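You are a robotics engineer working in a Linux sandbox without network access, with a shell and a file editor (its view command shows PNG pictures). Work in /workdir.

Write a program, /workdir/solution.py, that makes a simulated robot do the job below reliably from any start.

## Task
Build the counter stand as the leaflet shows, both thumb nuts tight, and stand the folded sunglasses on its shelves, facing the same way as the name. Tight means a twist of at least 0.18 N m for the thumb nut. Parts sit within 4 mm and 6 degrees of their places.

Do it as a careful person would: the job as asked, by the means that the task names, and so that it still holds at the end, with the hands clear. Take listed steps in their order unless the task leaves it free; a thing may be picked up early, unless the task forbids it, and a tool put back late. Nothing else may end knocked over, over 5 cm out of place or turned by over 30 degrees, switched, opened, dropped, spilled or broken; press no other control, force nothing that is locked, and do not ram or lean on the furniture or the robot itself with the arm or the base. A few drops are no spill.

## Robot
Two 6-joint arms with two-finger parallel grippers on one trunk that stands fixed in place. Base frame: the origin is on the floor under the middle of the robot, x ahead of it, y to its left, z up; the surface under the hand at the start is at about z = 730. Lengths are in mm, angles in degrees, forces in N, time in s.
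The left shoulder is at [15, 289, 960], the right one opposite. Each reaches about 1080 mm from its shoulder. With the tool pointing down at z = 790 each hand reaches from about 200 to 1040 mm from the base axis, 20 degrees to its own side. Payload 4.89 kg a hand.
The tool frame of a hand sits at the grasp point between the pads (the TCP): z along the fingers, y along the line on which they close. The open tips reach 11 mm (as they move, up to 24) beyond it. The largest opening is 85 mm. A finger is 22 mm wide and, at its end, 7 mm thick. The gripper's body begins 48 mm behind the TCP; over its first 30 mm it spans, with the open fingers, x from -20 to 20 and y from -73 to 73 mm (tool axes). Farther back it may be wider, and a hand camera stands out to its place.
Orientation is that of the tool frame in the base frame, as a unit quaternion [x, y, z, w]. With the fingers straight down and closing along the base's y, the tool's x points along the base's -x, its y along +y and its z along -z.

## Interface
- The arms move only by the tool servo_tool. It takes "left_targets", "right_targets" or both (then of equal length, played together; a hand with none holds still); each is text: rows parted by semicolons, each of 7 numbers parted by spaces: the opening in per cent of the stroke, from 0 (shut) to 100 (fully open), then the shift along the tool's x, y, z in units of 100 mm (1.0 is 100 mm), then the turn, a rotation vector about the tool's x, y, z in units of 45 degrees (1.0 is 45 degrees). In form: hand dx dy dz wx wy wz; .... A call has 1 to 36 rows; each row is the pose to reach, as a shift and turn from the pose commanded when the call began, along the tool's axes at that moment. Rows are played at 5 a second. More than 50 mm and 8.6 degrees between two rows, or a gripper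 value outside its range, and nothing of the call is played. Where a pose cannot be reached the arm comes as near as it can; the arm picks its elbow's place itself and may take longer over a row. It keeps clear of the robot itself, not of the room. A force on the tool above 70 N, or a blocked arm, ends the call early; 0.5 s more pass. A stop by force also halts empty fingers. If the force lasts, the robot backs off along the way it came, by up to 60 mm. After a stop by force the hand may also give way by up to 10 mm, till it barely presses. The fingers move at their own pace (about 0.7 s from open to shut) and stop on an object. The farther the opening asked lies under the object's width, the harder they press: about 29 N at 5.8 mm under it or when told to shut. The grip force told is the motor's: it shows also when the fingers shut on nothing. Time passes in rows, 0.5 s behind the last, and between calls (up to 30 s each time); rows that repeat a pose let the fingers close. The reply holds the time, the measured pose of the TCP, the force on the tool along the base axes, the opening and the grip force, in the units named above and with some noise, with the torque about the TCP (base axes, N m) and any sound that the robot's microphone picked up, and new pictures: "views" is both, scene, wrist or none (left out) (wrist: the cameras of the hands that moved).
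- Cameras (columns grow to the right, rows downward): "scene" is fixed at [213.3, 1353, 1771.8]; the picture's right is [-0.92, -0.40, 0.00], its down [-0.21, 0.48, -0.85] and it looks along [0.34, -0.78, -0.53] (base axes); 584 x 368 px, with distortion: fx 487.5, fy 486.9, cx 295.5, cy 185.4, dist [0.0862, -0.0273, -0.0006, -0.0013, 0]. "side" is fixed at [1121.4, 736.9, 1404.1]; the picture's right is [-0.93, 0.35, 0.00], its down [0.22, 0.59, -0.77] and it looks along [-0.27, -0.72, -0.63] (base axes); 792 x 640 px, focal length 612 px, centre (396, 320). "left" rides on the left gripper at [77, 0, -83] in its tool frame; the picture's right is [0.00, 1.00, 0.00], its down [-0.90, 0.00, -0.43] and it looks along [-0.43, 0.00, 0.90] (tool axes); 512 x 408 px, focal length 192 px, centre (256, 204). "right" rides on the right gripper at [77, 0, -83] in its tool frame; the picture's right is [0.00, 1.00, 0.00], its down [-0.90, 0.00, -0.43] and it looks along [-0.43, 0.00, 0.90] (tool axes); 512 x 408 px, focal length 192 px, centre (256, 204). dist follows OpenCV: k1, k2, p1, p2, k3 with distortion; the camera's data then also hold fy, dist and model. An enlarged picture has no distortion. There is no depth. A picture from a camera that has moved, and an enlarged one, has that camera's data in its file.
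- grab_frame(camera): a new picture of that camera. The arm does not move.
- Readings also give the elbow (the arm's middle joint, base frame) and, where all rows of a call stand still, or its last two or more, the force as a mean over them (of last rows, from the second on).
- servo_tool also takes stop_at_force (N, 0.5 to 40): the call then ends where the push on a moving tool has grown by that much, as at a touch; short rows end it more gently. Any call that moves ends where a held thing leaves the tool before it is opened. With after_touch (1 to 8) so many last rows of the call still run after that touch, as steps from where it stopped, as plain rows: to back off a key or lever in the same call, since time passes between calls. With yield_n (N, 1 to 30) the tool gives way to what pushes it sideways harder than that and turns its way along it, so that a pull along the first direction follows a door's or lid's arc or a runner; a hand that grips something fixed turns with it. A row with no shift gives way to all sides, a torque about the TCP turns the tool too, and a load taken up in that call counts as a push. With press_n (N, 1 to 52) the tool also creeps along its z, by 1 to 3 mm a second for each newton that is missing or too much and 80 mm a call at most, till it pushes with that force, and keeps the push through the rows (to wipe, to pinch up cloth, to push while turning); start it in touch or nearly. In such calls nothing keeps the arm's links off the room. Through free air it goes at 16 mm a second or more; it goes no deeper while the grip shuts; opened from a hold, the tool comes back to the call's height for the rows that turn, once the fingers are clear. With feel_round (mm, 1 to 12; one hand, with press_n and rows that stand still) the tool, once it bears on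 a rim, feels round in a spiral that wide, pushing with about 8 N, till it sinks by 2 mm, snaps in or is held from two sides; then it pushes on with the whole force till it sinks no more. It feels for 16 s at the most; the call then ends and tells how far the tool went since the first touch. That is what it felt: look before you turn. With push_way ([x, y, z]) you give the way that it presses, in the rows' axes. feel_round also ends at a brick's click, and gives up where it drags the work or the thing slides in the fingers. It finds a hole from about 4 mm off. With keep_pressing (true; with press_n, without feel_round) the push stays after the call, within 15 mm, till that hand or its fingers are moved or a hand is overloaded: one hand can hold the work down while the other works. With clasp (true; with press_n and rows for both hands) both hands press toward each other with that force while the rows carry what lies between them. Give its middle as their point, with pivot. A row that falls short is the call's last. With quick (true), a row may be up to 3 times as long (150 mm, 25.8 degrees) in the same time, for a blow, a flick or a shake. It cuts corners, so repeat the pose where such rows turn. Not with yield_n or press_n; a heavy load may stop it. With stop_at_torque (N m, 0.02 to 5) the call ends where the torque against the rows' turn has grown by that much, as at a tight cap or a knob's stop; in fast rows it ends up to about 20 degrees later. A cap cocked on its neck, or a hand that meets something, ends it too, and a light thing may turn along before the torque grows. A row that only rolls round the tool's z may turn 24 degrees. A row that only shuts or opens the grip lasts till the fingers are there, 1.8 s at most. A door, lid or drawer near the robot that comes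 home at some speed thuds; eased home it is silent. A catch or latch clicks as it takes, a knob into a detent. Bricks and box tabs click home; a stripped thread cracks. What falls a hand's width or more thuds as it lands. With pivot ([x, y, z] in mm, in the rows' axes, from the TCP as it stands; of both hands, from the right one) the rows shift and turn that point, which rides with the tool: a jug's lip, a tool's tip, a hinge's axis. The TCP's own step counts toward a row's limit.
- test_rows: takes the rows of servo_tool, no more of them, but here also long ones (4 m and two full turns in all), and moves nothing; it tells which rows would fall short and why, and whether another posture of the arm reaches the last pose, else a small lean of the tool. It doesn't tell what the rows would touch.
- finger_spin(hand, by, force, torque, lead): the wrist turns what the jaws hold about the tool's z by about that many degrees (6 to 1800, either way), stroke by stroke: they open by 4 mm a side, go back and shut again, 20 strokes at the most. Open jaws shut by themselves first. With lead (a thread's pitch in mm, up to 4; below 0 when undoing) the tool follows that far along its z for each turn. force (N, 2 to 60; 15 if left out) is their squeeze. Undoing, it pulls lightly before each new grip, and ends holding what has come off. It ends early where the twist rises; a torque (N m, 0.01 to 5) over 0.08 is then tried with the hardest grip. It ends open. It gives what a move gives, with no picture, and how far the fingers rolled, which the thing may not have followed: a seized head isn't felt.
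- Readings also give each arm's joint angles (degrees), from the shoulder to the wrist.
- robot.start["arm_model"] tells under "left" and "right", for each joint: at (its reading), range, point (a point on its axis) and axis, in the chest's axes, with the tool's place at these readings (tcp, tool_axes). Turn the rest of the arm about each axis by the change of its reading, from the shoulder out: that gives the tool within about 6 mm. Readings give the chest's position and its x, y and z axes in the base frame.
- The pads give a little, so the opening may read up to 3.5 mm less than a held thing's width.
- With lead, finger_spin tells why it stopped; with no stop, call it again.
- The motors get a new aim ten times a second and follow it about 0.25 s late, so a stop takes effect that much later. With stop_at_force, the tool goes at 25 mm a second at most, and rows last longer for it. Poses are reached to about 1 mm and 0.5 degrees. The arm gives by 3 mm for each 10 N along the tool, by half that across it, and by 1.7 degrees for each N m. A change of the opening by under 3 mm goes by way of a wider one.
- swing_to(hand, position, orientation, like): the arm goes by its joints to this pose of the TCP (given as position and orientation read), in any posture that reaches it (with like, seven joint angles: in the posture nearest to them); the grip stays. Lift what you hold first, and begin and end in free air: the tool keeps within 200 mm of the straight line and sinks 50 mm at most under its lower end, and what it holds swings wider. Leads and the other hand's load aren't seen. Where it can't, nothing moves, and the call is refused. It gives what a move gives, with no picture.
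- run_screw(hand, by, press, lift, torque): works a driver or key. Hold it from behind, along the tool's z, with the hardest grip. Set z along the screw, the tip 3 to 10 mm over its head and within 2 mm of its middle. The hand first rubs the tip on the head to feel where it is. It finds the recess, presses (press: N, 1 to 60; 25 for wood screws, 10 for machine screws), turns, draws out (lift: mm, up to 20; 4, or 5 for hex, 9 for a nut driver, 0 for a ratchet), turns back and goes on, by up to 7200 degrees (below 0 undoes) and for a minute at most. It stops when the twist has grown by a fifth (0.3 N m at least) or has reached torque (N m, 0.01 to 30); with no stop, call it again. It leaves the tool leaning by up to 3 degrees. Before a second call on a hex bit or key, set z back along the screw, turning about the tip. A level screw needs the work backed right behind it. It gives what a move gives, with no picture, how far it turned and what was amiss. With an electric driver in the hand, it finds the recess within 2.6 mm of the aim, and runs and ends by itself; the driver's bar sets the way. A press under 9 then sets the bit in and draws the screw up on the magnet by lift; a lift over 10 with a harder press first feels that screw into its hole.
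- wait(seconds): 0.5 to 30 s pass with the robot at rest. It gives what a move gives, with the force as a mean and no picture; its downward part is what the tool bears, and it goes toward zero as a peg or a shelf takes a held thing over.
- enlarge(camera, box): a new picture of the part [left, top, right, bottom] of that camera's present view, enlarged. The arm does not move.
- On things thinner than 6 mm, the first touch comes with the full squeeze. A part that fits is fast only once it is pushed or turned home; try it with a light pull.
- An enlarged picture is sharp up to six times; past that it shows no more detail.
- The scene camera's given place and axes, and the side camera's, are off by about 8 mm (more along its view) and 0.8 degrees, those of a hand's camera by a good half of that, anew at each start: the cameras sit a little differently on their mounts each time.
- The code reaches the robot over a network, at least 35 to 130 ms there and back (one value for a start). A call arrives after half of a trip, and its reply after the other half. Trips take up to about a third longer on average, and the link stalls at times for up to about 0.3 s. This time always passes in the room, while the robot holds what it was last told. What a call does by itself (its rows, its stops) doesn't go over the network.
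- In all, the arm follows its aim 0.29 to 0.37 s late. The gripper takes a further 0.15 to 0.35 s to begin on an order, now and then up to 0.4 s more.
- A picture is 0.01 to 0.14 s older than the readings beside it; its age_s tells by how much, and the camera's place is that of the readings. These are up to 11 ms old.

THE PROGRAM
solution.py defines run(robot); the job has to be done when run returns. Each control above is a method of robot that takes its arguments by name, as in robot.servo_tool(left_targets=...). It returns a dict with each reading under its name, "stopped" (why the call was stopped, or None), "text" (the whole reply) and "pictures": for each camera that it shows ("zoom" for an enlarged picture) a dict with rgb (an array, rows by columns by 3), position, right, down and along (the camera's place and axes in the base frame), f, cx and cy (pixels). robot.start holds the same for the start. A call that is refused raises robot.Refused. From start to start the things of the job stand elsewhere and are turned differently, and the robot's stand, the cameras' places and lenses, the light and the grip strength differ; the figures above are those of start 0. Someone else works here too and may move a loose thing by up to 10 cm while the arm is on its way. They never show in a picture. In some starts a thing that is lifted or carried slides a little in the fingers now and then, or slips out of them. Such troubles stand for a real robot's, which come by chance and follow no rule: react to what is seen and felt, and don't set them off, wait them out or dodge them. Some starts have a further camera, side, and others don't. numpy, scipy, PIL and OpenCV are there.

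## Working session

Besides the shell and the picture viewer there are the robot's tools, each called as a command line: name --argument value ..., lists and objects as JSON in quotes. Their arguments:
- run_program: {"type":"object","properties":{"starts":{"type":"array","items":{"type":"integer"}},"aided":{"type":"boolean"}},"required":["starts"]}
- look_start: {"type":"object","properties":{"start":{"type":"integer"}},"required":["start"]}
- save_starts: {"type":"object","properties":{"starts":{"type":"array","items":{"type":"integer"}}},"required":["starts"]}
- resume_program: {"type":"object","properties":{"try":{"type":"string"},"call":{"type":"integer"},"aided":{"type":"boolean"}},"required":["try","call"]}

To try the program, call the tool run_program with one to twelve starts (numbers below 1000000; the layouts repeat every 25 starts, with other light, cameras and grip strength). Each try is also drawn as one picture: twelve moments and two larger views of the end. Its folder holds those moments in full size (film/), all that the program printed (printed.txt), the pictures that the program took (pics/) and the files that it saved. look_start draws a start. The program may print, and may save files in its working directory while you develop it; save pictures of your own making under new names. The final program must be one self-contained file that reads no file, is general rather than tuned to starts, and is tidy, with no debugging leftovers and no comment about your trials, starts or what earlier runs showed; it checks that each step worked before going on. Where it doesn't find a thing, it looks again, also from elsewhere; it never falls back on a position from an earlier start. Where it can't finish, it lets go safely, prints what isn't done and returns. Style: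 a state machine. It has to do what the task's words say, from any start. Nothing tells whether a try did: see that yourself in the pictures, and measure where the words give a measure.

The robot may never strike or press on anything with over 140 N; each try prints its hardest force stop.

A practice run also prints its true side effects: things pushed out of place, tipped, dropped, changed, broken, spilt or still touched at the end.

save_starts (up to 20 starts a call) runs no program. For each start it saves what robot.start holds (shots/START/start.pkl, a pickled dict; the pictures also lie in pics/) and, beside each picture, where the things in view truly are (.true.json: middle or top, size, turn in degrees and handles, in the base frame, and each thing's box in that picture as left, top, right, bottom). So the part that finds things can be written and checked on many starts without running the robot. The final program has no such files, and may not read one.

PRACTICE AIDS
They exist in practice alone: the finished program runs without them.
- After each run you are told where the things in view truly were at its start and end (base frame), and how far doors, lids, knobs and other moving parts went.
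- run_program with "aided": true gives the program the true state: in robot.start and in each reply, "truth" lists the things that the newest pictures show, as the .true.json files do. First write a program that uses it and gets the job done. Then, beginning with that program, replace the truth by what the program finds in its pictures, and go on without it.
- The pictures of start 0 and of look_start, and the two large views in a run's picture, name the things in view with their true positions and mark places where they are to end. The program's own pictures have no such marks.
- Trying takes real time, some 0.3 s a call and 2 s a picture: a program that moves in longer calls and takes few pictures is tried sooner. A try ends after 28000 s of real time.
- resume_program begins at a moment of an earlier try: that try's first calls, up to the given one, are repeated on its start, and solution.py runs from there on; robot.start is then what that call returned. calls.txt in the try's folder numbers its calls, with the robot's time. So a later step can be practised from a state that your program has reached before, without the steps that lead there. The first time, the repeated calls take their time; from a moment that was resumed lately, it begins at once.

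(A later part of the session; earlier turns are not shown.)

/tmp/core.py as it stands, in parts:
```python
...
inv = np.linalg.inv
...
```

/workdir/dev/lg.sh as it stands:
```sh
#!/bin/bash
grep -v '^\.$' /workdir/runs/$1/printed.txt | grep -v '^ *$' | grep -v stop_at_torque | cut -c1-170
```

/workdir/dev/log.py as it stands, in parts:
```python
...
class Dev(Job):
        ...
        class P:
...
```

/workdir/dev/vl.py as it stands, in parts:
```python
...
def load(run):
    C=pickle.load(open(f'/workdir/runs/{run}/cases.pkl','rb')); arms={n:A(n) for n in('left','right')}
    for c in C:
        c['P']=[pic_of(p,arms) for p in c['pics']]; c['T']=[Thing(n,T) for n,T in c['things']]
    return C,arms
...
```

```bash
cd /workdir; for r in runs/01[4-8]_*; do n=$(basename $r); dev/lg.sh $n | awk -v n=$n '/^ *[0-9]+ [A-Z_]+ /{st=$0} / find /{ if (st ~ /APPROACH/ && $0 !~ /q0.00/) print n, st, prev, "||", $0} {prev=$0}' | sed 's/  */ /g' | cut -c1-260; done; grep -l "slipped" runs/01[4-8]*/printed.txt | wc -l; ls -d runs/01[4-8]* | wc -l; grep -H "left the tool" runs/0*/printed.txt | cut -c1-200
```

```text
014_start10 1314 APPROACH board #113 measure board q0.07 a-0.53 s0.81 shift [ 2.3 -2.3 0. ] [0. 0. 1.7] | true [ 2.9 -79.6 0. ] yaw 3 tilt 0 || #114 find board q1.00 a0.97 s0.53 at [1039.9 -469.1 730. ] up [0. 0. 1.] | true [2.1 1.1 0. ] yaw -180 tilt 0
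014_start13 545 APPROACH nut #79 measure nut q0.01 a-0.69 s1.12 shift [ 0.1 -0.1 0. ] [ 0. 0. -0.] | true [ 51.8 -46.2 0. ] yaw 82 tilt 0 || #80 find nut q0.77 a0.69 s0.94 at [ 772.2 -412.6 730. ] up [0. 0. 1.] | true [1.8 0.6 0. ] yaw -2 tilt 0
015_start24 370 APPROACH nut #59 measure nut q0.00 a-0.70 s1.15 shift [-0. 0. 0.] [0. 0. 0.] | true [19.9 69. 0. ] yaw 178 tilt 0 || #60 find nut q0.96 a0.91 s1.00 at [653. 71. 730.] up [0. 0. 1.] | true [0. 0. 0.] yaw -12 tilt 0
016_start4 731 APPROACH nut #75 measure nut q0.00 a-0.66 s1.04 shift [ 0. -0. 0.] [0. 0. 0.] | true [-21.8 60.1 0. ] yaw -89 tilt 0 || #76 find nut q0.93 a0.83 s1.02 at [ 643. -265.1 730. ] up [0. 0. 1.] | true [-1. -0.9 0. ] yaw -25 tilt 0
018_start35 1210 APPROACH orange glasses #122 measure orange glasses q0.28 a-0.28 s0.88 shift [0. 0.5 0. ] [-0. -0. -0.6] | true [10.7 15.7 0. ] yaw 41 tilt 90 || #123 find orange glasses q0.49 a0.13 s0.45 at [662.2 105.8 730. ] up [0. 0. 1.] | true [-48.2 16.
018_start35 1334 APPROACH orange glasses #133 measure orange glasses q0.35 a-0.11 s0.91 shift [2.3 8.1 0. ] [-0. 0. 3.8] | true [-2.8 8.3 0. ] yaw 15 tilt 90 || #134 find orange glasses q0.53 a0.07 s0.48 at [656.6 157.8 730. ] up [0. 0. 1.] | true [-42.6 -18.8
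018_start35 1524 APPROACH orange glasses #152 measure orange glasses q0.58 a0.36 s0.91 shift [-0.7 0.2 0. ] [ 0. 0. -0.3] | true [ 1. -0.5 0. ] yaw 1 tilt 90 || #153 find orange glasses q0.43 a0.01 s0.73 at [574.4 134.5 730. ] up [0. 0. 1.] | true [ 33.6 20.5 
018_start35 1582 APPROACH orange glasses #155 measure orange glasses q0.43 a-0.03 s0.92 shift [-2.4 8.9 0. ] [0. 0. 4.7] | true [-4.6 2.7 0. ] yaw 12 tilt 90 || #156 find orange glasses q0.52 a0.11 s0.43 at [619. 216.2 730. ] up [0. 0. 1.] | true [-19. -49.2 -
018_start47 483 APPROACH nut #68 measure nut q0.00 a-0.69 s1.14 shift [-0. -0. 0.] [0. 0. 0.] | true [12.3 53.1 0. ] yaw 147 tilt 0 || #69 find nut q0.85 a0.91 s1.07 at [ 687.7 -369.8 730. ] up [0. 0. 1.] | true [0.3 0.8 0. ] yaw 171 tilt 0
9
40
runs/010_start0/printed.txt:      stop: stopped in row 8 (right hand): the held thing left the tool; the commanded pose is now the measured one
runs/010_start0/printed.txt:<run_path>.Trouble: the right arm did not arrive: stopped in row 8 (right hand): the held thing left the tool; the commanded pose is now the measured one
runs/010_start6/printed.txt:      stop: stopped in row 8 (right hand): the held thing left the tool; the commanded pose is now the measured one
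runs/010_start6/printed.txt:<run_path>.Trouble: the right arm did not arrive: stopped in row 8 (right hand): the held thing left the tool; the commanded pose is now the measured one
runs/012_start0/printed.txt:       > the held thing left the tool; the commanded pose heard: thud at [-274.2 -198.6  -23.2] -129 F [ 0.8 -1.  -1.5] tz 0.0 w 0.0 23.2 {}
runs/012_start0/printed.txt:       > the held thing left the tool; the commanded pose at [-207.3   -6.6  -41.3] 41 F [ 1.   0.2 -1.3] tz 0.03 w 0.1 22.0 {}
runs/015_start5/printed.txt:       > the held thing left the tool; the commanded pose at [ 385.7 -104.4   65.6] -43 F [-0.5  0.2  0.2] tz -0.02 w 0.2 28.4 {}
runs/015_start5/printed.txt:       > the held thing left the tool; the commanded pose  F [ 0.3 -0.3  0.1] tz 0.01 w 15.5 0.0 {}
runs/015_start8/printed.txt:       > the held thing left the tool; the commanded pose at [407.9 -84.1  64.2] 180 F [-0.4 -0.1  0.8] tz -0.01 w 0.1 28.5 {}
runs/015_start8/printed.txt:       > the held thing left the tool; the commanded pose at [ 266.8 -135.   107.6] 23 F [-0.7  0.6  0. ] tz 0.0 w 0.1 21.3 {}
runs/016_start14/printed.txt:       > the held thing left the tool; the commanded pose at [-589.7  -28.   -40.2] 146 F [ 0.2 -1.7 -0.9] tz -0.02 w 0.0 22.7 {}
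runs/018_start35/printed.txt:       > the held thing left the tool; the commanded pose at [-41.6 -69.5  34.7] 2 F [-2.3 -0.1 -0.3] tz 0.01 w 7.1 0.0 {}
runs/018_start35/printed.txt:       > the held thing left the tool; the commanded pose  F [-0.6 -0.5  1.2] tz -0.04 w 16.8 1.1 {}
runs/018_start43/printed.txt:       > the held thing left the tool; the commanded pose  F [-0.3 -1.9  0.9] tz -0.01 w 0.0 20.7 {}
runs/018_start47/printed.txt:       > the held thing left the tool; the commanded pose at [-27.5  12.4  98.9] -34 F [ 0.5 -0.6 -0.1] tz -0.03 w 28.4 1.7 {}
runs/018_start48/printed.txt:       > the held thing left the tool; the commanded pose heard: thud at [38.2 85.1 35.1] -36 F [ 1.3 -0.3 -1. ] tz 0.02 w 0.0 30.8 {}
```

```bash
cd /workdir; for n in 012_start0 015_start5 015_start8 016_start14 018_start47; do echo "== $n"; dev/lg.sh $n | grep -B4 -A9 "left the tool" | grep -v "measure foot\|measure block" | cut -c1-150; done | head -120
```

```text
== 012_start0
     #70 measure shelf q0.94 a0.86 s0.98 shift [-0.2  0.1  0. ] [ 0.  0. -0.] | true [0.2 0.3 0. ] yaw -0 tilt 0
     clasp w 66.3 29.3 F [-0.2 -0.4  1.9]
     plan shelf right seat 0.6 spot (0, -21, 8) w 66 skew 0 lean 15 cpu 0
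 367 MOUNT shelf
       > the held thing left the tool; the commanded pose heard: thud at [-274.2 -198.6  -23.2] -129 F [ 0.8 -1.  -1.5] tz 0.0 w 0.0 23.2 {}
mount: the shelf slipped out of the hand
 370 RECOVER shelf
 370 SEARCH shelf
     #71 measure shelf q0.57 a0.32 s2.20 shift [3.2 3.5 0. ] [0.  0.  5.2] | true [ 0.7 25.   0. ] yaw 5 tilt 0
     #72 find shelf q0.87 a0.81 s2.31 at [ 972.9 -410.   730. ] up [0. 0. 1.] | true [0.9 0.1 0. ] yaw -0 tilt 0
     plan shelf right seat 0.8 spot (0, -21, 8) w 66 skew 0 lean 15 cpu 0
 394 APPROACH shelf
     #73 measure shelf q0.91 a0.88 s1.08 shift [ 0.5 -0.5  0. ] [0.  0.  0.1] | true [0.4 0.6 0. ] yaw -1 tilt 0
 404 TAKE shelf
--
     #138 measure board q0.91 a0.84 s0.75 shift [0.1 0.4 0. ] [0. 0. 0.] | true [-0.1  1.2  0. ] yaw -0 tilt 0
     clasp w 28.1 29.3 F [-1.2  0.7  1.3]
     plan board right seat 0.0 spot (0, 0, 19) w 28 skew 0 lean 0 cpu 0
1230 MOUNT board
       > the held thing left the tool; the commanded pose at [-207.3   -6.6  -41.3] 41 F [ 1.   0.2 -1.3] tz 0.03 w 0.1 22.0 {}
mount: the board slipped out of the hand
1232 RECOVER board
1232 SEARCH board
     #139 measure board q0.70 a-0.11 s1.81 shift [-10.3 -10.1   0. ] [0.  0.  2.2] | true [-22.7 -22.2  -2. ] yaw 0 tilt 90
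     #140 find board q0.93 a0.87 s2.05 at [ 735.9 -401.   744. ] up [ 0. -1.  0.] | true [ 0.  -0.4  0. ] yaw 0 tilt 90
     plan board right seat 0.0 spot (0, 0, 19) w 28 skew 0 lean 0 cpu 0
1256 READ_NAME board
     #141 measure board q0.92 a0.87 s1.91 shift [ 0.4 -0.6  0. ] [ 0.  -0.   0.1] | true [-0.4  0.3  0. ] yaw -0 tilt 90
     lettering 2.00
== 015_start5
     #58 measure nut q1.00 a0.77 s1.08 shift [-0.1  0.1  0. ] [0.  0.  1.7] | true [-0.1  0.4  0. ] yaw -152 tilt 0
     clasp w 28.0 34.5 F [ 0.1  0.3 -0.1]
     plan nut right seat 0.5 spot (0, 0, 15) w 27.3 skew 0 lean 10 cpu 0
 363 MOUNT nut
       > the held thing left the tool; the commanded pose at [ 385.7 -104.4   65.6] -43 F [-0.5  0.2  0.2] tz -0.02 w 0.2 28.4 {}
mount: the nut slipped out of the hand
 366 RECOVER nut
 371 SEARCH nut
     #61 measure nut q0.58 a-0.05 s2.35 shift [14.1  0.9  0. ] [0.  0.  0.1] | true [ 5.6 -5.3  5. ] yaw -62 tilt 90
     #62 find nut q0.87 a0.50 s1.51 at [ 663.8 -473.9  743. ] up [1. 0. 0.] | true [-0.7 -0.4 -0. ] yaw -91 tilt 90
     #63 measure nut q0.93 a0.69 s3.39 shift [-0.1 -0.3  0. ] [ 0.   0.  -0.4] | true [-0.6 -0.1 -0. ] yaw -90 tilt 90
     #64 find nut q0.93 a0.69 s3.41 at [ 663.7 -474.2  743. ] up [1. 0. 0.] | true [-0.6 -0.1 -0. ] yaw -90 tilt 90
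--
     #112 measure orange glasses q0.81 a0.71 s0.78 shift [2.6 0.3 0. ] [0.  0.  0.1] | true [-0.9 -0.8  0.5] yaw -0 tilt 0
1402 TAKE orange glasses
     #113 measure orange glasses q0.92 a0.59 s0.64 shift [-0.6  0.9  0. ] [ 0.  0. -0.] | true [-0.3 -1.7  0.5] yaw -0 tilt 0
     clasp w 17.5 9.5 F [1.  0.9 0.2]
       > the held thing left the tool; the commanded pose  F [ 0.3 -0.3  0.1] tz 0.01 w 15.5 0.0 {}
take: the orange glasses slipped out of the hand
1416 RECOVER orange glasses
1421 SEARCH orange glasses
     #116 measure orange glasses q0.81 a0.58 s1.77 shift [ 2.1 -1.3  0. ] [0.  0.  1.8] | true [-1.  -0.3  0.5] yaw -0 tilt 0
     #117 find orange glasses q0.81 a0.58 s1.78 at [640.1 -70.8 730. ] up [0. 0. 1.] | true [-1.1 -0.2  0.5] yaw -0 tilt 0
     #118 measure orange glasses q0.77 a0.61 s3.43 shift [ 0.2 -0.1  0. ] [ 0.   0.  -0.1] | true [-1.2 -0.2  0.5] yaw -0 tilt 0
     #119 find orange glasses q0.77 a0.61 s3.45 at [640.1 -70.6 730. ] up [0. 0. 1.] | true [-1.1 -0.4  0.5] yaw -0 tilt 0
== 015_start8
     #49 measure shelf q0.91 a0.82 s0.55 shift [ 0.1 -0.8  0. ] [ 0.   0.  -0.1] | true [0.3 1.  0. ] yaw 0 tilt 0
     clasp w 23.8 34.9 F [ 0.2 -0.2  2.7]
     plan shelf right seat 0.3 spot (0, 0, 14) w 24 skew 0 lean 15 cpu 0
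 262 MOUNT shelf
       > the held thing left the tool; the commanded pose at [407.9 -84.1  64.2] 180 F [-0.4 -0.1  0.8] tz -0.01 w 0.1 28.5 {}
mount: the shelf slipped out of the hand
 265 RECOVER shelf
 270 SEARCH shelf
     #52 measure shelf q0.06 a-0.67 s2.23 shift [-0.3 -0.3  0. ] [0.  0.  0.3] | true [-76.4   6.6   0. ] yaw 2 tilt 0
     #53 find shelf q0.84 a0.77 s2.20 at [ 680.3 -399.2  730. ] up [0. 0. 1.] | true [ 0.8 -0.1  0. ] yaw -0 tilt 0
     #54 measure shelf q0.88 a0.80 s4.33 shift [ 0.4 -0.5  0. ] [ 0.   0.  -0.1] | true [0.4 0.4 0. ] yaw -0 tilt 0
     #55 find shelf q0.88 a0.80 s4.33 at [ 680.7 -399.7  730. ] up [0. 0. 1.] | true [0.4 0.4 0. ] yaw -0 tilt 0
--
     #77 measure nut q0.99 a0.89 s1.04 shift [ 0.5 -0.1  0. ] [ 0.   0.  -0.8] | true [0.3 1.3 0. ] yaw -164 tilt 0
     clasp w 25.7 34.6 F [ 0.1 -0.8 -0.1]
     plan nut right seat 0.6 spot (0, 0, 15) w 27.3 skew 0 lean 10 cpu 0
 585 MOUNT nut
       > the held thing left the tool; the commanded pose at [ 266.8 -135.   107.6] 23 F [-0.7  0.6  0. ] tz 0.0 w 0.1 21.3 {}
mount: the nut slipped out of the hand
 588 RECOVER nut
 594 SEARCH nut
     #80 measure nut q0.00 a-0.70 s2.33 shift [0. 0. 0.] [ 0.  0. -0.] | true [ 64.8 -75.8   5. ] yaw 35 tilt 90
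     #81 find nut q0.74 a0.68 s1.91 at [ 788.4 -346.3  743. ] up [1. 0. 0.] | true [ 2.8  3.3 -0. ] yaw 92 tilt 90
     #82 measure nut q0.66 a0.67 s3.78 shift [-0.  -0.6  0. ] [0.  0.  1.8] | true [ 2.8  3.9 -0. ] yaw 90 tilt 90
     #83 find nut q0.76 a0.76 s3.91 at [ 797.8 -328.5  743. ] up [1. 0. 0.] | true [ 0.8 -0.3 -0. ] yaw -90 tilt 90
== 016_start14
     #57 measure shelf q0.95 a0.90 s1.18 shift [-0.2  0.3  0. ] [0.  0.  0.1] | true [0.3 0.8 0. ] yaw -0 tilt 0
     clasp w 24.2 27.7 F [ 0.2 -0.2  1.8]
     plan shelf right seat 0.2 spot (0, 0, 14) w 24 skew 0 lean 15 cpu 0
 383 MOUNT shelf
       > the held thing left the tool; the commanded pose at [-589.7  -28.   -40.2] 146 F [ 0.2 -1.7 -0.9] tz -0.02 w 0.0 22.7 {}
mount: the shelf slipped out of the hand
 385 RECOVER shelf
 391 SEARCH shelf
     #60 measure shelf q0.30 a-0.23 s2.21 shift [  6.2 -12.8   0. ] [ 0.   0.  -0.4] | true [ 10.  -21.1   0. ] yaw 3 tilt 0
     #61 find shelf q0.90 a0.73 s2.20 at [ 753.4 -614.5  730. ] up [0. 0. 1.] | true [1.  1.3 0. ] yaw -1 tilt 0
     #62 measure shelf q0.86 a0.78 s4.29 shift [0.2 0.3 0. ] [ 0.   0.  -0.2] | true [0.8 1.  0. ] yaw -0 tilt 0
     #63 find shelf q0.86 a0.78 s4.29 at [ 753.5 -614.2  730. ] up [0. 0. 1.] | true [0.8 1.  0. ] yaw -0 tilt 0
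== 018_start47
     #47 measure shelf q0.93 a0.89 s1.08 shift [ 0.  -0.4  0. ] [ 0.   0.  -0.1] | true [-0.3  0.5  0. ] yaw -0 tilt 0
     clasp w 66.0 28.6 F [ 0.6 -0.1  0. ]
     plan shelf right seat 0.5 spot (0, -21, 8) w 66 skew 0 lean 0 cpu 0
 256 MOUNT shelf
       > the held thing left the tool; the commanded pose at [-27.5  12.4  98.9] -34 F [ 0.5 -0.6 -0.1] tz -0.03 w 28.4 1.7 {}
mount: the shelf slipped out of the hand
 263 RECOVER shelf
 269 SEARCH shelf
     #50 measure shelf q0.42 a-0.48 s2.14 shift [ 0.5  9.5 -4.9] [-0.   0.2 -0.4] | true [-27.1 -48.5 -37. ] yaw -34 tilt 0
     #51 find shelf q0.87 a0.84 s1.69 at [ 800.2 -252.3  767. ] up [-0.1 -0.3 -1. ] | true [-2.4  0.7 13. ] yaw 178 tilt 0
     #52 measure shelf q0.72 a0.74 s3.39 shift [0.2 0.2 0. ] [-0.  -0.   0.1] | true [-2.6  0.5 13. ] yaw 178 tilt 0
     #53 find shelf q0.90 a0.78 s4.01 at [ 800.2 -252.2  766.1] up [0. 0. 1.] | true [-0.5  0.2 -0.1] yaw -0 tilt 0
```

```bash
cd /workdir; for s in 33 47; do grep -v '^\.$' runs/018_start$s/printed.txt | grep -v '^ *$' | grep -B9 -A5 ARRIVE | cut -c1-170; done; cat > /tmp/ol.py <<'E'
import pickle,glob,numpy as np
for r in sorted(glob.glob('/workdir/runs/01[678]_*')):
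    C,_=pickle.load(open(r+'/cases.pkl','rb')); o=C[-1]['outline'][:,0]
    n=o[o[:,0]<o[:,0].min()+40]
    print(r[-12:],o.min(0),o.max(0),n.astype(int).tolist())
E
python /tmp/ol.py
```

```text
       > - at [-0.6  0.1  1.5] -123 F [ 0.2 -1.1  2.8] tz -0.01 w 27.5 13.6 {'stop_at_torque': 0.1}
       > - at [-0.4 -0.1  2. ] -123 F [ 0.6 -1.8  3.8] tz 0.02 w 27.4 13.9 {'stop_at_torque': 0.1}
       > the torque grew by the amount asked; the command at [-0.5  0.3  1.9] -44 F [ 1.5 -1.3  0. ] tz -0.13 w 26.2 10.6 {'stop_at_torque': 0.1}
       > the torque grew by the amount asked; the command at [-0.7 -0.1  2.4] 18 F [-0.2 -0.1  0.5] tz -0.03 w 27.5 35.6 {'stop_at_torque': 0.26}
       > the torque grew by the amount asked; the command at [-0.5 -0.1  1.7] 25 F [-0.9  0.1 -0.5] tz 0.0 w 26.9 36.2 {'stop_at_torque': 0.26}
 506 RELEASE nut
     #68 measure nut q0.98 a0.67 s1.98 shift [ 0.2 -0.3 -0. ] [-0.2  0.3 -0. ] | true [ 0.3  0.2 -0.1] yaw -36 tilt 0
     plan nut right seat 1.1 spot (0, 0, 15) w 27.3 skew 0 lean 20 cpu 0
 516 APPROACH nut
     ARRIVE (np.float64(18.007202240378273), np.float64(0.31844611101647335)) [ 13.8  37.   99.4 156.2  85.5 -11.8] [ 13.6  35.4  98.6 153.5  85.6 -12.2] ['t: 520.3', "ri
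approach: the right arm did not arrive
 522 RECOVER nut
     plan nut right seat 1.1 spot (0, 0, 15) w 27.3 skew 0 lean 20 cpu 0
 522 APPROACH nut
     #69 measure nut q0.92 a0.75 s1.08 shift [ 1.4 -0.3  0. ] [ 0.   0.  -2.1] | true [ 0.7 -0.3  0. ] yaw -83 tilt 0
       > - at [-0.2 -0.1  2.2] -95 F [ 0.5 -0.9  0.6] tz 0.02 w 26.0 8.1 {'stop_at_torque': 0.1}
       > - at [-0.2 -0.4  2.2] -95 F [-0.6  0.   0.8] tz 0.05 w 27.5 13.3 {'stop_at_torque': 0.1}
       > the torque grew by the amount asked; the command at [-0.4 -0.9  2.2] -39 F [-0.1  0.6 -0.6] tz -0.05 w 27.7 13.5 {'stop_at_torque': 0.1}
       > the torque grew by the amount asked; the command at [0.  0.2 2.3] 12 F [ 0.3 -0.1  0.3] tz 0.01 w 26.1 28.5 {'stop_at_torque': 0.26}
       > the torque grew by the amount asked; the command at [-0.6  0.6  1.8] 52 F [-0.6  0.6 -0.3] tz -0.03 w 25.9 28.3 {'stop_at_torque': 0.26}
 836 RELEASE nut
     #83 measure nut q0.98 a0.68 s1.94 shift [ 0.4 -3.6 -0.2] [ 1.2 -0.5  0.1] | true [-0.4  0.3  0.2] yaw 122 tilt 1
     plan upright left seat 0.3 spot (0, 0, 162) w 18 skew 0 lean 30 cpu 0
 846 APPROACH upright
     ARRIVE (np.float64(26.717971479885804), np.float64(0.5124656148411381)) [-29.4 -17.2 120.7 103.9  89.8 -29.6] [-29.4 -17.3 116.6  99.4  90.  -29.4] ['t: 851.7', "rig
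approach: the right arm did not arrive
 853 RECOVER upright
     plan upright left seat 0.3 spot (0, 0, 162) w 18 skew 0 lean 30 cpu 0
 853 APPROACH upright
     #84 measure upright q0.98 a0.90 s0.50 shift [-1.3  2.1 -1.8] [ 0.  -0.5 -0.3] | true [-0.6 -1.1  1.8] yaw -0 tilt 0
/016_start11 [ 605. -625.] [1360.  610.] [[640, 610], [610, 600], [605, 595], [605, -495], [610, -615]]
/016_start14 [ 595. -630.] [1300.  615.] [[610, 600], [600, 595], [595, 540], [595, -210], [600, -625]]
/016_start24 [ 600. -665.] [1410.  565.] [[610, 560], [600, 65], [600, -660]]
s/016_start4 [ 610. -715.] [1355.  520.] [[610, 515], [610, -710]]
/017_start12 [ 600. -610.] [1305.  625.] [[605, 600], [600, 100], [600, 65], [605, -275], [610, -610]]
s/017_start4 [ 610. -710.] [1370.  520.] [[610, 515], [610, -710]]
s/017_start8 [ 595. -675.] [1295.  570.] [[595, 565], [595, -210], [600, -670]]
/018_start32 [ 600. -615.] [1300.  610.] [[625, 610], [610, 605], [600, 600], [600, -160], [605, -615]]
/018_start33 [ 600. -680.] [1305.  575.] [[600, 570], [600, -215], [605, -675]]
/018_start35 [ 600. -625.] [1300.  615.] [[615, 605], [605, 600], [600, 510], [600, 0], [605, -620]]
/018_start42 [ 590. -710.] [1295.  520.] [[590, 520], [590, -210], [600, -710]]
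/018_start43 [ 595. -720.] [1300.  525.] [[595, 525], [595, -205], [600, -715]]
/018_start44 [ 600. -615.] [1300.  620.] [[610, 600], [600, 595], [600, -615]]
/018_start45 [ 595. -620.] [1300.  615.] [[610, 605], [600, 600], [595, 10], [595, -615]]
/018_start46 [ 595. -730.] [1295.  520.] [[600, 515], [595, 60], [595, -730]]
/018_start47 [ 595. -715.] [1305.  520.] [[605, 515], [595, 60], [595, -490], [600, -715]]
/018_start48 [ 600. -815.] [1295.  420.] [[605, 415], [600, 190], [600, 65], [605, -750], [615, -755]]
/018_start49 [ 600. -665.] [1305.  570.] [[600, 570], [600, -660]]
```

```bash
cd /workdir; cat > dev/fin.py <<'E'
import pickle,glob,sys,numpy as np
np.set_printoptions(precision=1,suppress=True,linewidth=200)
for r in sorted(glob.glob('/workdir/runs/'+sys.argv[1])):
    try: C,P=pickle.load(open(r+'/cases.pkl','rb'))
    except Exception: continue
    if C[-1]['state']!='inspect': continue
    T=P[len(P)-1]['truth']; T2=P[len(P)-2]['truth']
    if len(T2)>len(T): T=T2
    F=[p for n,p,w in C[-1]['things'] if n=='foot'][0]
    f=[t for t in T if t['name']=='concrete foot']
    out=[]
    for t in T:
        if t['name'] in('sample sunglasses','small shelf','thumb nut','name board','mirror panel'):
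            p=np.linalg.inv(F)@[*t['centre'],1]; yaw=(t['yaw']-np.degrees(np.arctan2(F[1,0],F[0,0]))+180)%360-180
            out.append((t['name'][:7],p[0]>0,'%s %s %s t%d'%(t['name'].split()[-1][:4],p[:3],'' if 'nut' in t['name'] else 'y%.0f'%yaw,t['tilt'])))
    print(r[-12:],' | '.join(o[2] for o in sorted(out) if o[0] in sys.argv[2]))
E
python dev/fin.py '01[4-8]_*' 'sample small s'; python dev/fin.py '018_*' 'thumb n name bo mirror '; python - <<'E'
import json
d=json.load(open('/workdir/shots/0/pics/000_side.true.json')) if 0 else None
import glob
f=glob.glob('/workdir/shots/0/pics/*true.json'); d=json.load(open(f[0]))
L=d if isinstance(d,list) else d.get('things',d)
print([t for t in L if 'sunglasses' in t['name']])
E
```

```text
/014_start12 sung [-90.  -49.5 104.6] y0 t2 | sung [ 90.  -52.5 158.7] y1 t1 | shel [-88.7 -28.5  87.6] y0 t2 | shel [ 88.2 -29.4 142.7] y0 t1
/014_start13 sung [-87.1 -50.1 105.1] y0 t2 | sung [ 87.9 -48.6 159. ] y0 t1 | shel [-87.5 -28.1  88.1] y0 t2 | shel [ 87.5 -28.6 143. ] y0 t1
s/015_start1 sung [-87.4 -51.2 105.3] y1 t2 | sung [ 86.9 -48.2 159.3] y2 t1 | shel [-88.  -29.   88.4] y-0 t2 | shel [ 87.9 -30.2 143.4] y-0 t1
/015_start15 sung [-87.  -49.2 104.7] y-0 t2 | sung [ 87.8 -50.7 158.7] y1 t1 | shel [-88.5 -28.4  87.7] y-0 t2 | shel [ 87.4 -29.2 142.7] y-0 t1
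/015_start16 sung [-86.4 -49.3 104.7] y0 t2 | sung [ 87.2 -49.8 158.7] y0 t1 | shel [-88.6 -28.3  87.7] y-1 t2 | shel [ 88.3 -30.2 142.7] y-1 t1
s/015_start5 sung [-87.7 -50.3 105. ] y1 t2 | sung [ 87.3 -49.7 159.1] y-1 t1 | shel [-88.1 -29.3  87.9] y0 t2 | shel [ 87.9 -30.7 143.1] y-1 t1
s/015_start9 sung [-87.1 -49.1 105.1] y-1 t2 | sung [ 85.9 -50.  159.2] y0 t1 | shel [-87.8 -28.1  88.1] y0 t2 | shel [ 89.1 -30.1 143.2] y1 t1
/016_start11 sung [-86.4 -48.5 104.9] y0 t2 | sung [ 87.4 -51.6 158.9] y1 t1 | shel [-88.2 -29.2  87.8] y0 t2 | shel [ 86.8 -30.4 142.9] y-1 t1
/016_start14 sung [-87.8 -49.8 104.9] y1 t2 | sung [ 88.1 -50.1 159.1] y0 t1 | shel [-87.4 -29.4  88. ] y0 t2 | shel [ 88.6 -30.7 143.1] y-1 t1
s/016_start4 sung [-88.7 -50.1 104.8] y-0 t2 | sung [ 89.5 -50.  158.6] y-0 t1 | shel [-88.4 -29.1  87.8] y-0 t2 | shel [ 87.8 -30.  142.6] y-1 t1
/018_start33 sung [-89.  -50.  104.9] y1 t2 | sung [ 87.9 -48.9 159.1] y1 t1 | shel [-88.  -28.   87.9] y0 t2 | shel [ 87.9 -30.  143.1] y0 t1
/018_start42 sung [-89.1 -49.7 105. ] y-0 t2 | sung [ 88.  -49.5 159.1] y1 t2 | shel [-88.1 -28.6  88. ] y-0 t2 | shel [ 90.2 -30.4 143.1] y1 t2
/018_start44 sung [-89.2 -48.3 105.1] y-0 t2 | sung [ 86.9 -50.8 159.2] y1 t1 | shel [-87.8 -28.2  88.1] y-0 t2 | shel [ 87.3 -29.8 143.2] y-0 t1
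/018_start45 sung [-88.  -49.6 105. ] y-0 t2 | sung [ 88.1 -49.5 159. ] y1 t1 | shel [-88.7 -28.6  88. ] y-0 t2 | shel [ 87.4 -29.5 143. ] y-0 t1
/018_start46 sung [-87.1 -48.3 104.9] y0 t2 | sung [ 88.  -49.6 159. ] y0 t1 | shel [-88.9 -28.3  87.9] y-1 t2 | shel [ 87.3 -29.6 143. ] y-1 t1
/018_start47 sung [-89.  -48.4 105.1] y0 t2 | sung [ 87.1 -50.1 159. ] y0 t1 | shel [-88.1 -28.4  88.1] y-1 t2 | shel [ 86.9 -30.1 143. ] y-1 t1
/018_start49 sung [-88.1 -50.5 104.9] y1 t2 | sung [ 87.5 -49.2 159. ] y1 t1 | shel [-88.2 -28.3  87.9] y-0 t2 | shel [ 87. -30. 143.] y-0 t1
/018_start33 pane [ -1.  48. 101.] y0 t0 | boar [ -0.1  48.1 190. ] y0 t0 | nut [-88.   -8.  105.9]  t2 | nut [ 87.9  -8.9 161.1]  t1
/018_start42 pane [ -0.5  47.5 101.1] y-0 t0 | boar [  0.4  47.5 190.1] y-0 t0 | nut [-88.   -8.6 106.1]  t2 | nut [ 89.2  -9.4 161.1]  t2
/018_start44 pane [ -0.1  47.5 101.1] y-0 t0 | boar [  0.8  48.6 190.1] y-0 t0 | nut [-88.5  -8.2 106.1]  t2 | nut [ 87.7  -9.7 161.2]  t1
/018_start45 pane [ -1.3  47.5 101. ] y-0 t0 | boar [  0.7  47.6 190. ] y-0 t0 | nut [-88.4  -8.6 106. ]  t2 | nut [ 87.8  -9.5 161. ]  t1
/018_start46 pane [ -0.7  47.1 100.9] y0 t0 | boar [  0.3  47.2 189.9] y0 t0 | nut [-88.7  -8.3 105.9]  t2 | nut [ 87.5  -9.6 161. ]  t1
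/018_start47 pane [ -0.7  49.3 101.1] y-1 t0 | boar [ -0.7  48.2 190.1] y-1 t0 | nut [-88.3  -8.4 106.1]  t2 | nut [ 87.8 -10.1 161. ]  t1
/018_start49 pane [  0.3  46.9 100.9] y180 t0 | boar [  0.4  47.9 189.9] y-0 t0 | nut [-88.6  -8.1 105.9]  t2 | nut [ 87.7  -8.9 160.9]  t1
[{'name': 'sample sunglasses', 'centre': [639.0, -13.0, 752.0], 'size': [143.0, 6.0, 44.0], 'yaw': -98.0, 'tilt': 0, 'foot_top_z': [730.0, 774.0], 'box': [482, 272, 517, 330]}, {'name': 'sample sunglasses', 'centre': [677.0, -167.0, 751.0], 'size': [143.0, 6.0, 43.0], 'yaw': -90.0, 'tilt': 0, 'foot_top_z': [730.0, 773.0], 'box': [426, 236, 462, 284]}, {'name': 'orange sample sunglasses left temple', 'centre': [648.0, -11.0, 757.0], 'handles': [[648.0, -5.0, 763.0]], 'moves': 'turns', 'axis': [0.0, 0.0, -1.0], 'pivot': [655.0, 54.0, 763.0], 'now': 88.0, 'shut_open': [88.0, 0.0], 'box': [482, 290, 512, 323]}, {'name': 'orange sample sunglasses right temple', 'centre': [652.0, -19.0, 757.0], 'handles': [[651.0, -24.0, 763.0]], 'moves': 'turns', 'axis': [0.0, 0.0, 1.0], 'pivot': [640.0, -83.0, 763.0], 'now': 87.6, 'shut_open': [88.0, 0.0], 'box': [480, 274, 497, 307]}]
```

```bash
cd /workdir; for n in 015_start5 015_start8; do echo "== $n"; dev/lg.sh $n | awk '/nut slipped/{f=1} f' | grep -v "measure foot\|measure block" | cut -c1-150 | head -42; done
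```

```text
== 015_start5
mount: the nut slipped out of the hand
 366 RECOVER nut
 371 SEARCH nut
     #61 measure nut q0.58 a-0.05 s2.35 shift [14.1  0.9  0. ] [0.  0.  0.1] | true [ 5.6 -5.3  5. ] yaw -62 tilt 90
     #62 find nut q0.87 a0.50 s1.51 at [ 663.8 -473.9  743. ] up [1. 0. 0.] | true [-0.7 -0.4 -0. ] yaw -91 tilt 90
     #63 measure nut q0.93 a0.69 s3.39 shift [-0.1 -0.3  0. ] [ 0.   0.  -0.4] | true [-0.6 -0.1 -0. ] yaw -90 tilt 90
     #64 find nut q0.93 a0.69 s3.41 at [ 663.7 -474.2  743. ] up [1. 0. 0.] | true [-0.6 -0.1 -0. ] yaw -90 tilt 90
     plan nut left seat 1.0 spot (0, 0, 15) w 27.3 skew 0 lean 20 cpu 2
 433 APPROACH nut
     #65 measure nut q0.98 a0.78 s1.07 shift [ 2.1 -0.2  0. ] [0.  0.  0.9] | true [-0.1  0.3  0. ] yaw 51 tilt 0
 464 TAKE nut
     #66 measure nut q1.00 a0.80 s0.98 shift [ 0.1 -0.6  0. ] [0.  0.  0.3] | true [-0.2  0.8  0. ] yaw 52 tilt 0
     clasp w 28.1 35.1 F [-0.6  0.6  0.6]
     plan nut left seat 0.8 spot (0, 0, 15) w 27.3 skew 0 lean 20 cpu 0
 476 MOUNT nut
     #67 measure nut q0.90 a0.43 s1.39 shift [-0.1  0.   0.7] [-0.  -0.4 -0. ] | true [-0.5 -0.2 -0. ] yaw -50 tilt 1
     #68 measure nut q0.88 a0.43 s1.39 shift [-0.1  0.   0.7] [-0.  -0.5  0. ] | true [-0.5 -0.3 -0. ] yaw -50 tilt 1
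     #69 measure shelf q0.77 a0.52 s0.89 shift [-0.8 -1.3 -0.3] [ 1.6 -0.6 -0.6] | true [-1.1 -0.8 -0.2] yaw 1 tilt 3
     #70 measure stud q0.97 a0.24 s1.91 shift [0.  0.8 0. ] [0. 0. 0.] 
       > the force on the tool changed by as much as was  at [-0.7  0.   4.9] -0 F [ 1.3 -1.   0.5] tz -0.01 w 28.1 34.7 {'stop_at_force': 6}
 494 TIGHTEN nut
 614 RELEASE nut
     #71 measure nut q0.96 a0.72 s1.99 shift [-1.1 -0.7 -0.6] [ 0.4 -0.5  0.1] | true [-0.6 -1.4  0.6] yaw -75 tilt 1
     plan nut right seat 2.4 spot (0, 0, 15) w 27.3 skew 0 lean 50 cpu 0
 623 APPROACH nut
     #72 measure nut q0.94 a0.88 s0.92 shift [ 0.7 -0.4  0. ] [0. 0. 0.] | true [-1.3  0.3 -0. ] yaw -90 tilt 90
 632 TAKE nut
     #73 measure nut q0.93 a0.79 s0.76 shift [-0.2  0.2  0. ] [ 0.   0.  -0.7] | true [-1.1  0.1 -0. ] yaw -90 tilt 90
     clasp w 26.1 34.6 F [0.1 0.6 0.1]
     plan nut right seat 1.9 spot (0, 0, 15) w 27.3 skew 0 lean 50 cpu 0
 645 MOUNT nut
     #74 measure nut q0.97 a0.76 s1.27 shift [ 0.3 -0.   0.1] [-0.2  0.5  0.2] | true [-0.4  0.9 -0.2] yaw -157 tilt 0
     #75 measure nut q0.97 a0.76 s1.27 shift [ 0.3 -0.   0.1] [-0.2  0.5  0.2] | true [-0.4  0.9 -0.2] yaw -157 tilt 0
     #76 measure shelf q0.83 a0.59 s0.54 shift [ 0.7 -3.   0.1] [ 1.8 -0.1 -0.3] | true [-0.9  0.7 -0.4] yaw 0 tilt 3
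     #77 measure stud q0.96 a0.27 s1.92 shift [-0.4  0.6  0.1] [0. 0. 0.] 
       > the force on the tool changed by as much as was  at [ 0.1 -3.5  6.3] -0 F [ 0.2 -0.1  2.1] tz 0.02 w 26.1 34.5 {'stop_at_force': 6}
 666 TIGHTEN nut
1050 RELEASE nut
     #78 measure nut q0.92 a0.75 s1.90 shift [ 0.2 -2.8  0.4] [ 0.4 -0.1 -0.2] | true [ 0.  -0.3 -0.3] yaw -177 tilt 1
     plan upright left seat 0.4 spot (0, 0, 162) w 18 skew 0 lean 30 cpu 9
1060 APPROACH upright
approach: the right arm did not arrive
== 015_start8
mount: the nut slipped out of the hand
 588 RECOVER nut
 594 SEARCH nut
     #80 measure nut q0.00 a-0.70 s2.33 shift [0. 0. 0.] [ 0.  0. -0.] | true [ 64.8 -75.8   5. ] yaw 35 tilt 90
     #81 find nut q0.74 a0.68 s1.91 at [ 788.4 -346.3  743. ] up [1. 0. 0.] | true [ 2.8  3.3 -0. ] yaw 92 tilt 90
     #82 measure nut q0.66 a0.67 s3.78 shift [-0.  -0.6  0. ] [0.  0.  1.8] | true [ 2.8  3.9 -0. ] yaw 90 tilt 90
     #83 find nut q0.76 a0.76 s3.91 at [ 797.8 -328.5  743. ] up [1. 0. 0.] | true [ 0.8 -0.3 -0. ] yaw -90 tilt 90
     plan nut left seat 1.0 spot (0, 0, 15) w 27.3 skew 0 lean 20 cpu 2
 659 APPROACH nut
     #84 measure nut q0.97 a0.79 s1.07 shift [2.  0.5 0. ] [0.  0.  0.4] | true [ 0.7 -1.2  0. ] yaw 148 tilt 0
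 695 TAKE nut
     #85 measure nut q0.98 a0.80 s0.98 shift [0.2 0.2 0. ] [0.  0.  0.3] | true [ 0.5 -1.4  0. ] yaw 148 tilt 0
     clasp w 26.0 34.6 F [ 0.3 -0.1 -0.1]
take: the nut slipped out of the hand
 707 RECOVER nut
 713 SEARCH nut
     #88 measure nut q0.97 a0.81 s2.36 shift [-1.8 -1.9  0. ] [ 0.  0. -3.] | true [ 1.5 -0.4  0. ] yaw 153 tilt 0
     #89 find nut q0.96 a0.84 s2.35 at [738.5 -92.7 730. ] up [0. 0. 1.] | true [ 1.5 -0.3  0. ] yaw -100 tilt 0
     #90 measure nut q0.82 a0.76 s4.61 shift [ 0.9 -0.   0. ] [0. 0. 0.] | true [ 0.7 -0.2  0. ] yaw -100 tilt 0
     #91 find nut q0.83 a0.74 s4.62 at [739.3 -92.8 730. ] up [0. 0. 1.] | true [ 0.7 -0.2  0. ] yaw -9 tilt 0
     plan nut left seat 0.9 spot (0, 0, 15) w 27.3 skew 0 lean 20 cpu 2
 778 APPROACH nut
     #92 measure nut q0.98 a0.81 s1.07 shift [0.2 0.2 0. ] [0.  0.  0.1] | true [ 0.4 -0.5  0. ] yaw -100 tilt 0
 812 TAKE nut
     #93 measure nut q1.00 a0.82 s1.00 shift [0.3 0.3 0. ] [0.  0.  0.2] | true [ 0.1 -0.7  0. ] yaw -100 tilt 0
     clasp w 25.9 34.9 F [ 0.  -1.3 -0.3]
     plan nut left seat 0.7 spot (0, 0, 15) w 27.3 skew 0 lean 20 cpu 0
 823 MOUNT nut
     #94 measure nut q0.88 a0.35 s1.30 shift [-2.   0.   2.2] [-0.1 -1.4  0. ] | true [-2.3 -2.2  0.9] yaw 150 tilt 1
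     #95 measure nut q0.91 a0.35 s1.30 shift [-2.1  0.   2.3] [-0.1 -1.6  0. ] | true [-2.4 -2.3  1. ] yaw 150 tilt 1
     #96 measure shelf q0.72 a0.79 s0.72 shift [-0.2 -1.3 -0.7] [ 2.1  0.7 -0. ] | true [-0.3 -0.5  0.2] yaw -0 tilt 3
     #97 measure stud q0.94 a0.28 s1.95 shift [ 0.7 -0.8 -0. ] [ 0.  0. -0.] 
       > the force on the tool changed by as much as was  at [ 0.6 -2.   9.1] -0 F [ 0.8 -0.4  2.3] tz 0.0 w 25.9 34.2 {'stop_at_force': 6}
       > - at [ 1.  -1.7  8.9] -0 F [0.3 0.2 7.7] tz -0.01 w 25.9 35.0 {'press_n': 8}
mount: the nut does not go down to its place
 862 RECOVER nut
     plan nut left seat 0.7 spot (0, 0, 15) w 27.3 skew 0 lean 20 cpu 1
 869 MOUNT nut
     #98 measure nut q0.84 a0.56 s1.26 shift [ 0.3 -0.  -0.4] [-0.1 -0.   0. ] | true [-0.7 -2.3  0.9] yaw 151 tilt 1
     #99 measure nut q0.83 a0.56 s1.26 shift [ 0.4 -0.  -0.5] [-0.1  0.   0. ] | true [-0.7 -2.2  0.8] yaw 151 tilt 1
     #100 measure shelf q0.74 a0.45 s0.88 shift [-0.4 -1.7  0. ] [ 0.6 -1.1  0.2] | true [ 0.2 -0.5 -1.1] yaw -0 tilt 3
     #101 measure stud q0.91 a0.24 s1.98 shift [ 0.2  0.1 -0. ] [ 0.  0. -0.] 
```

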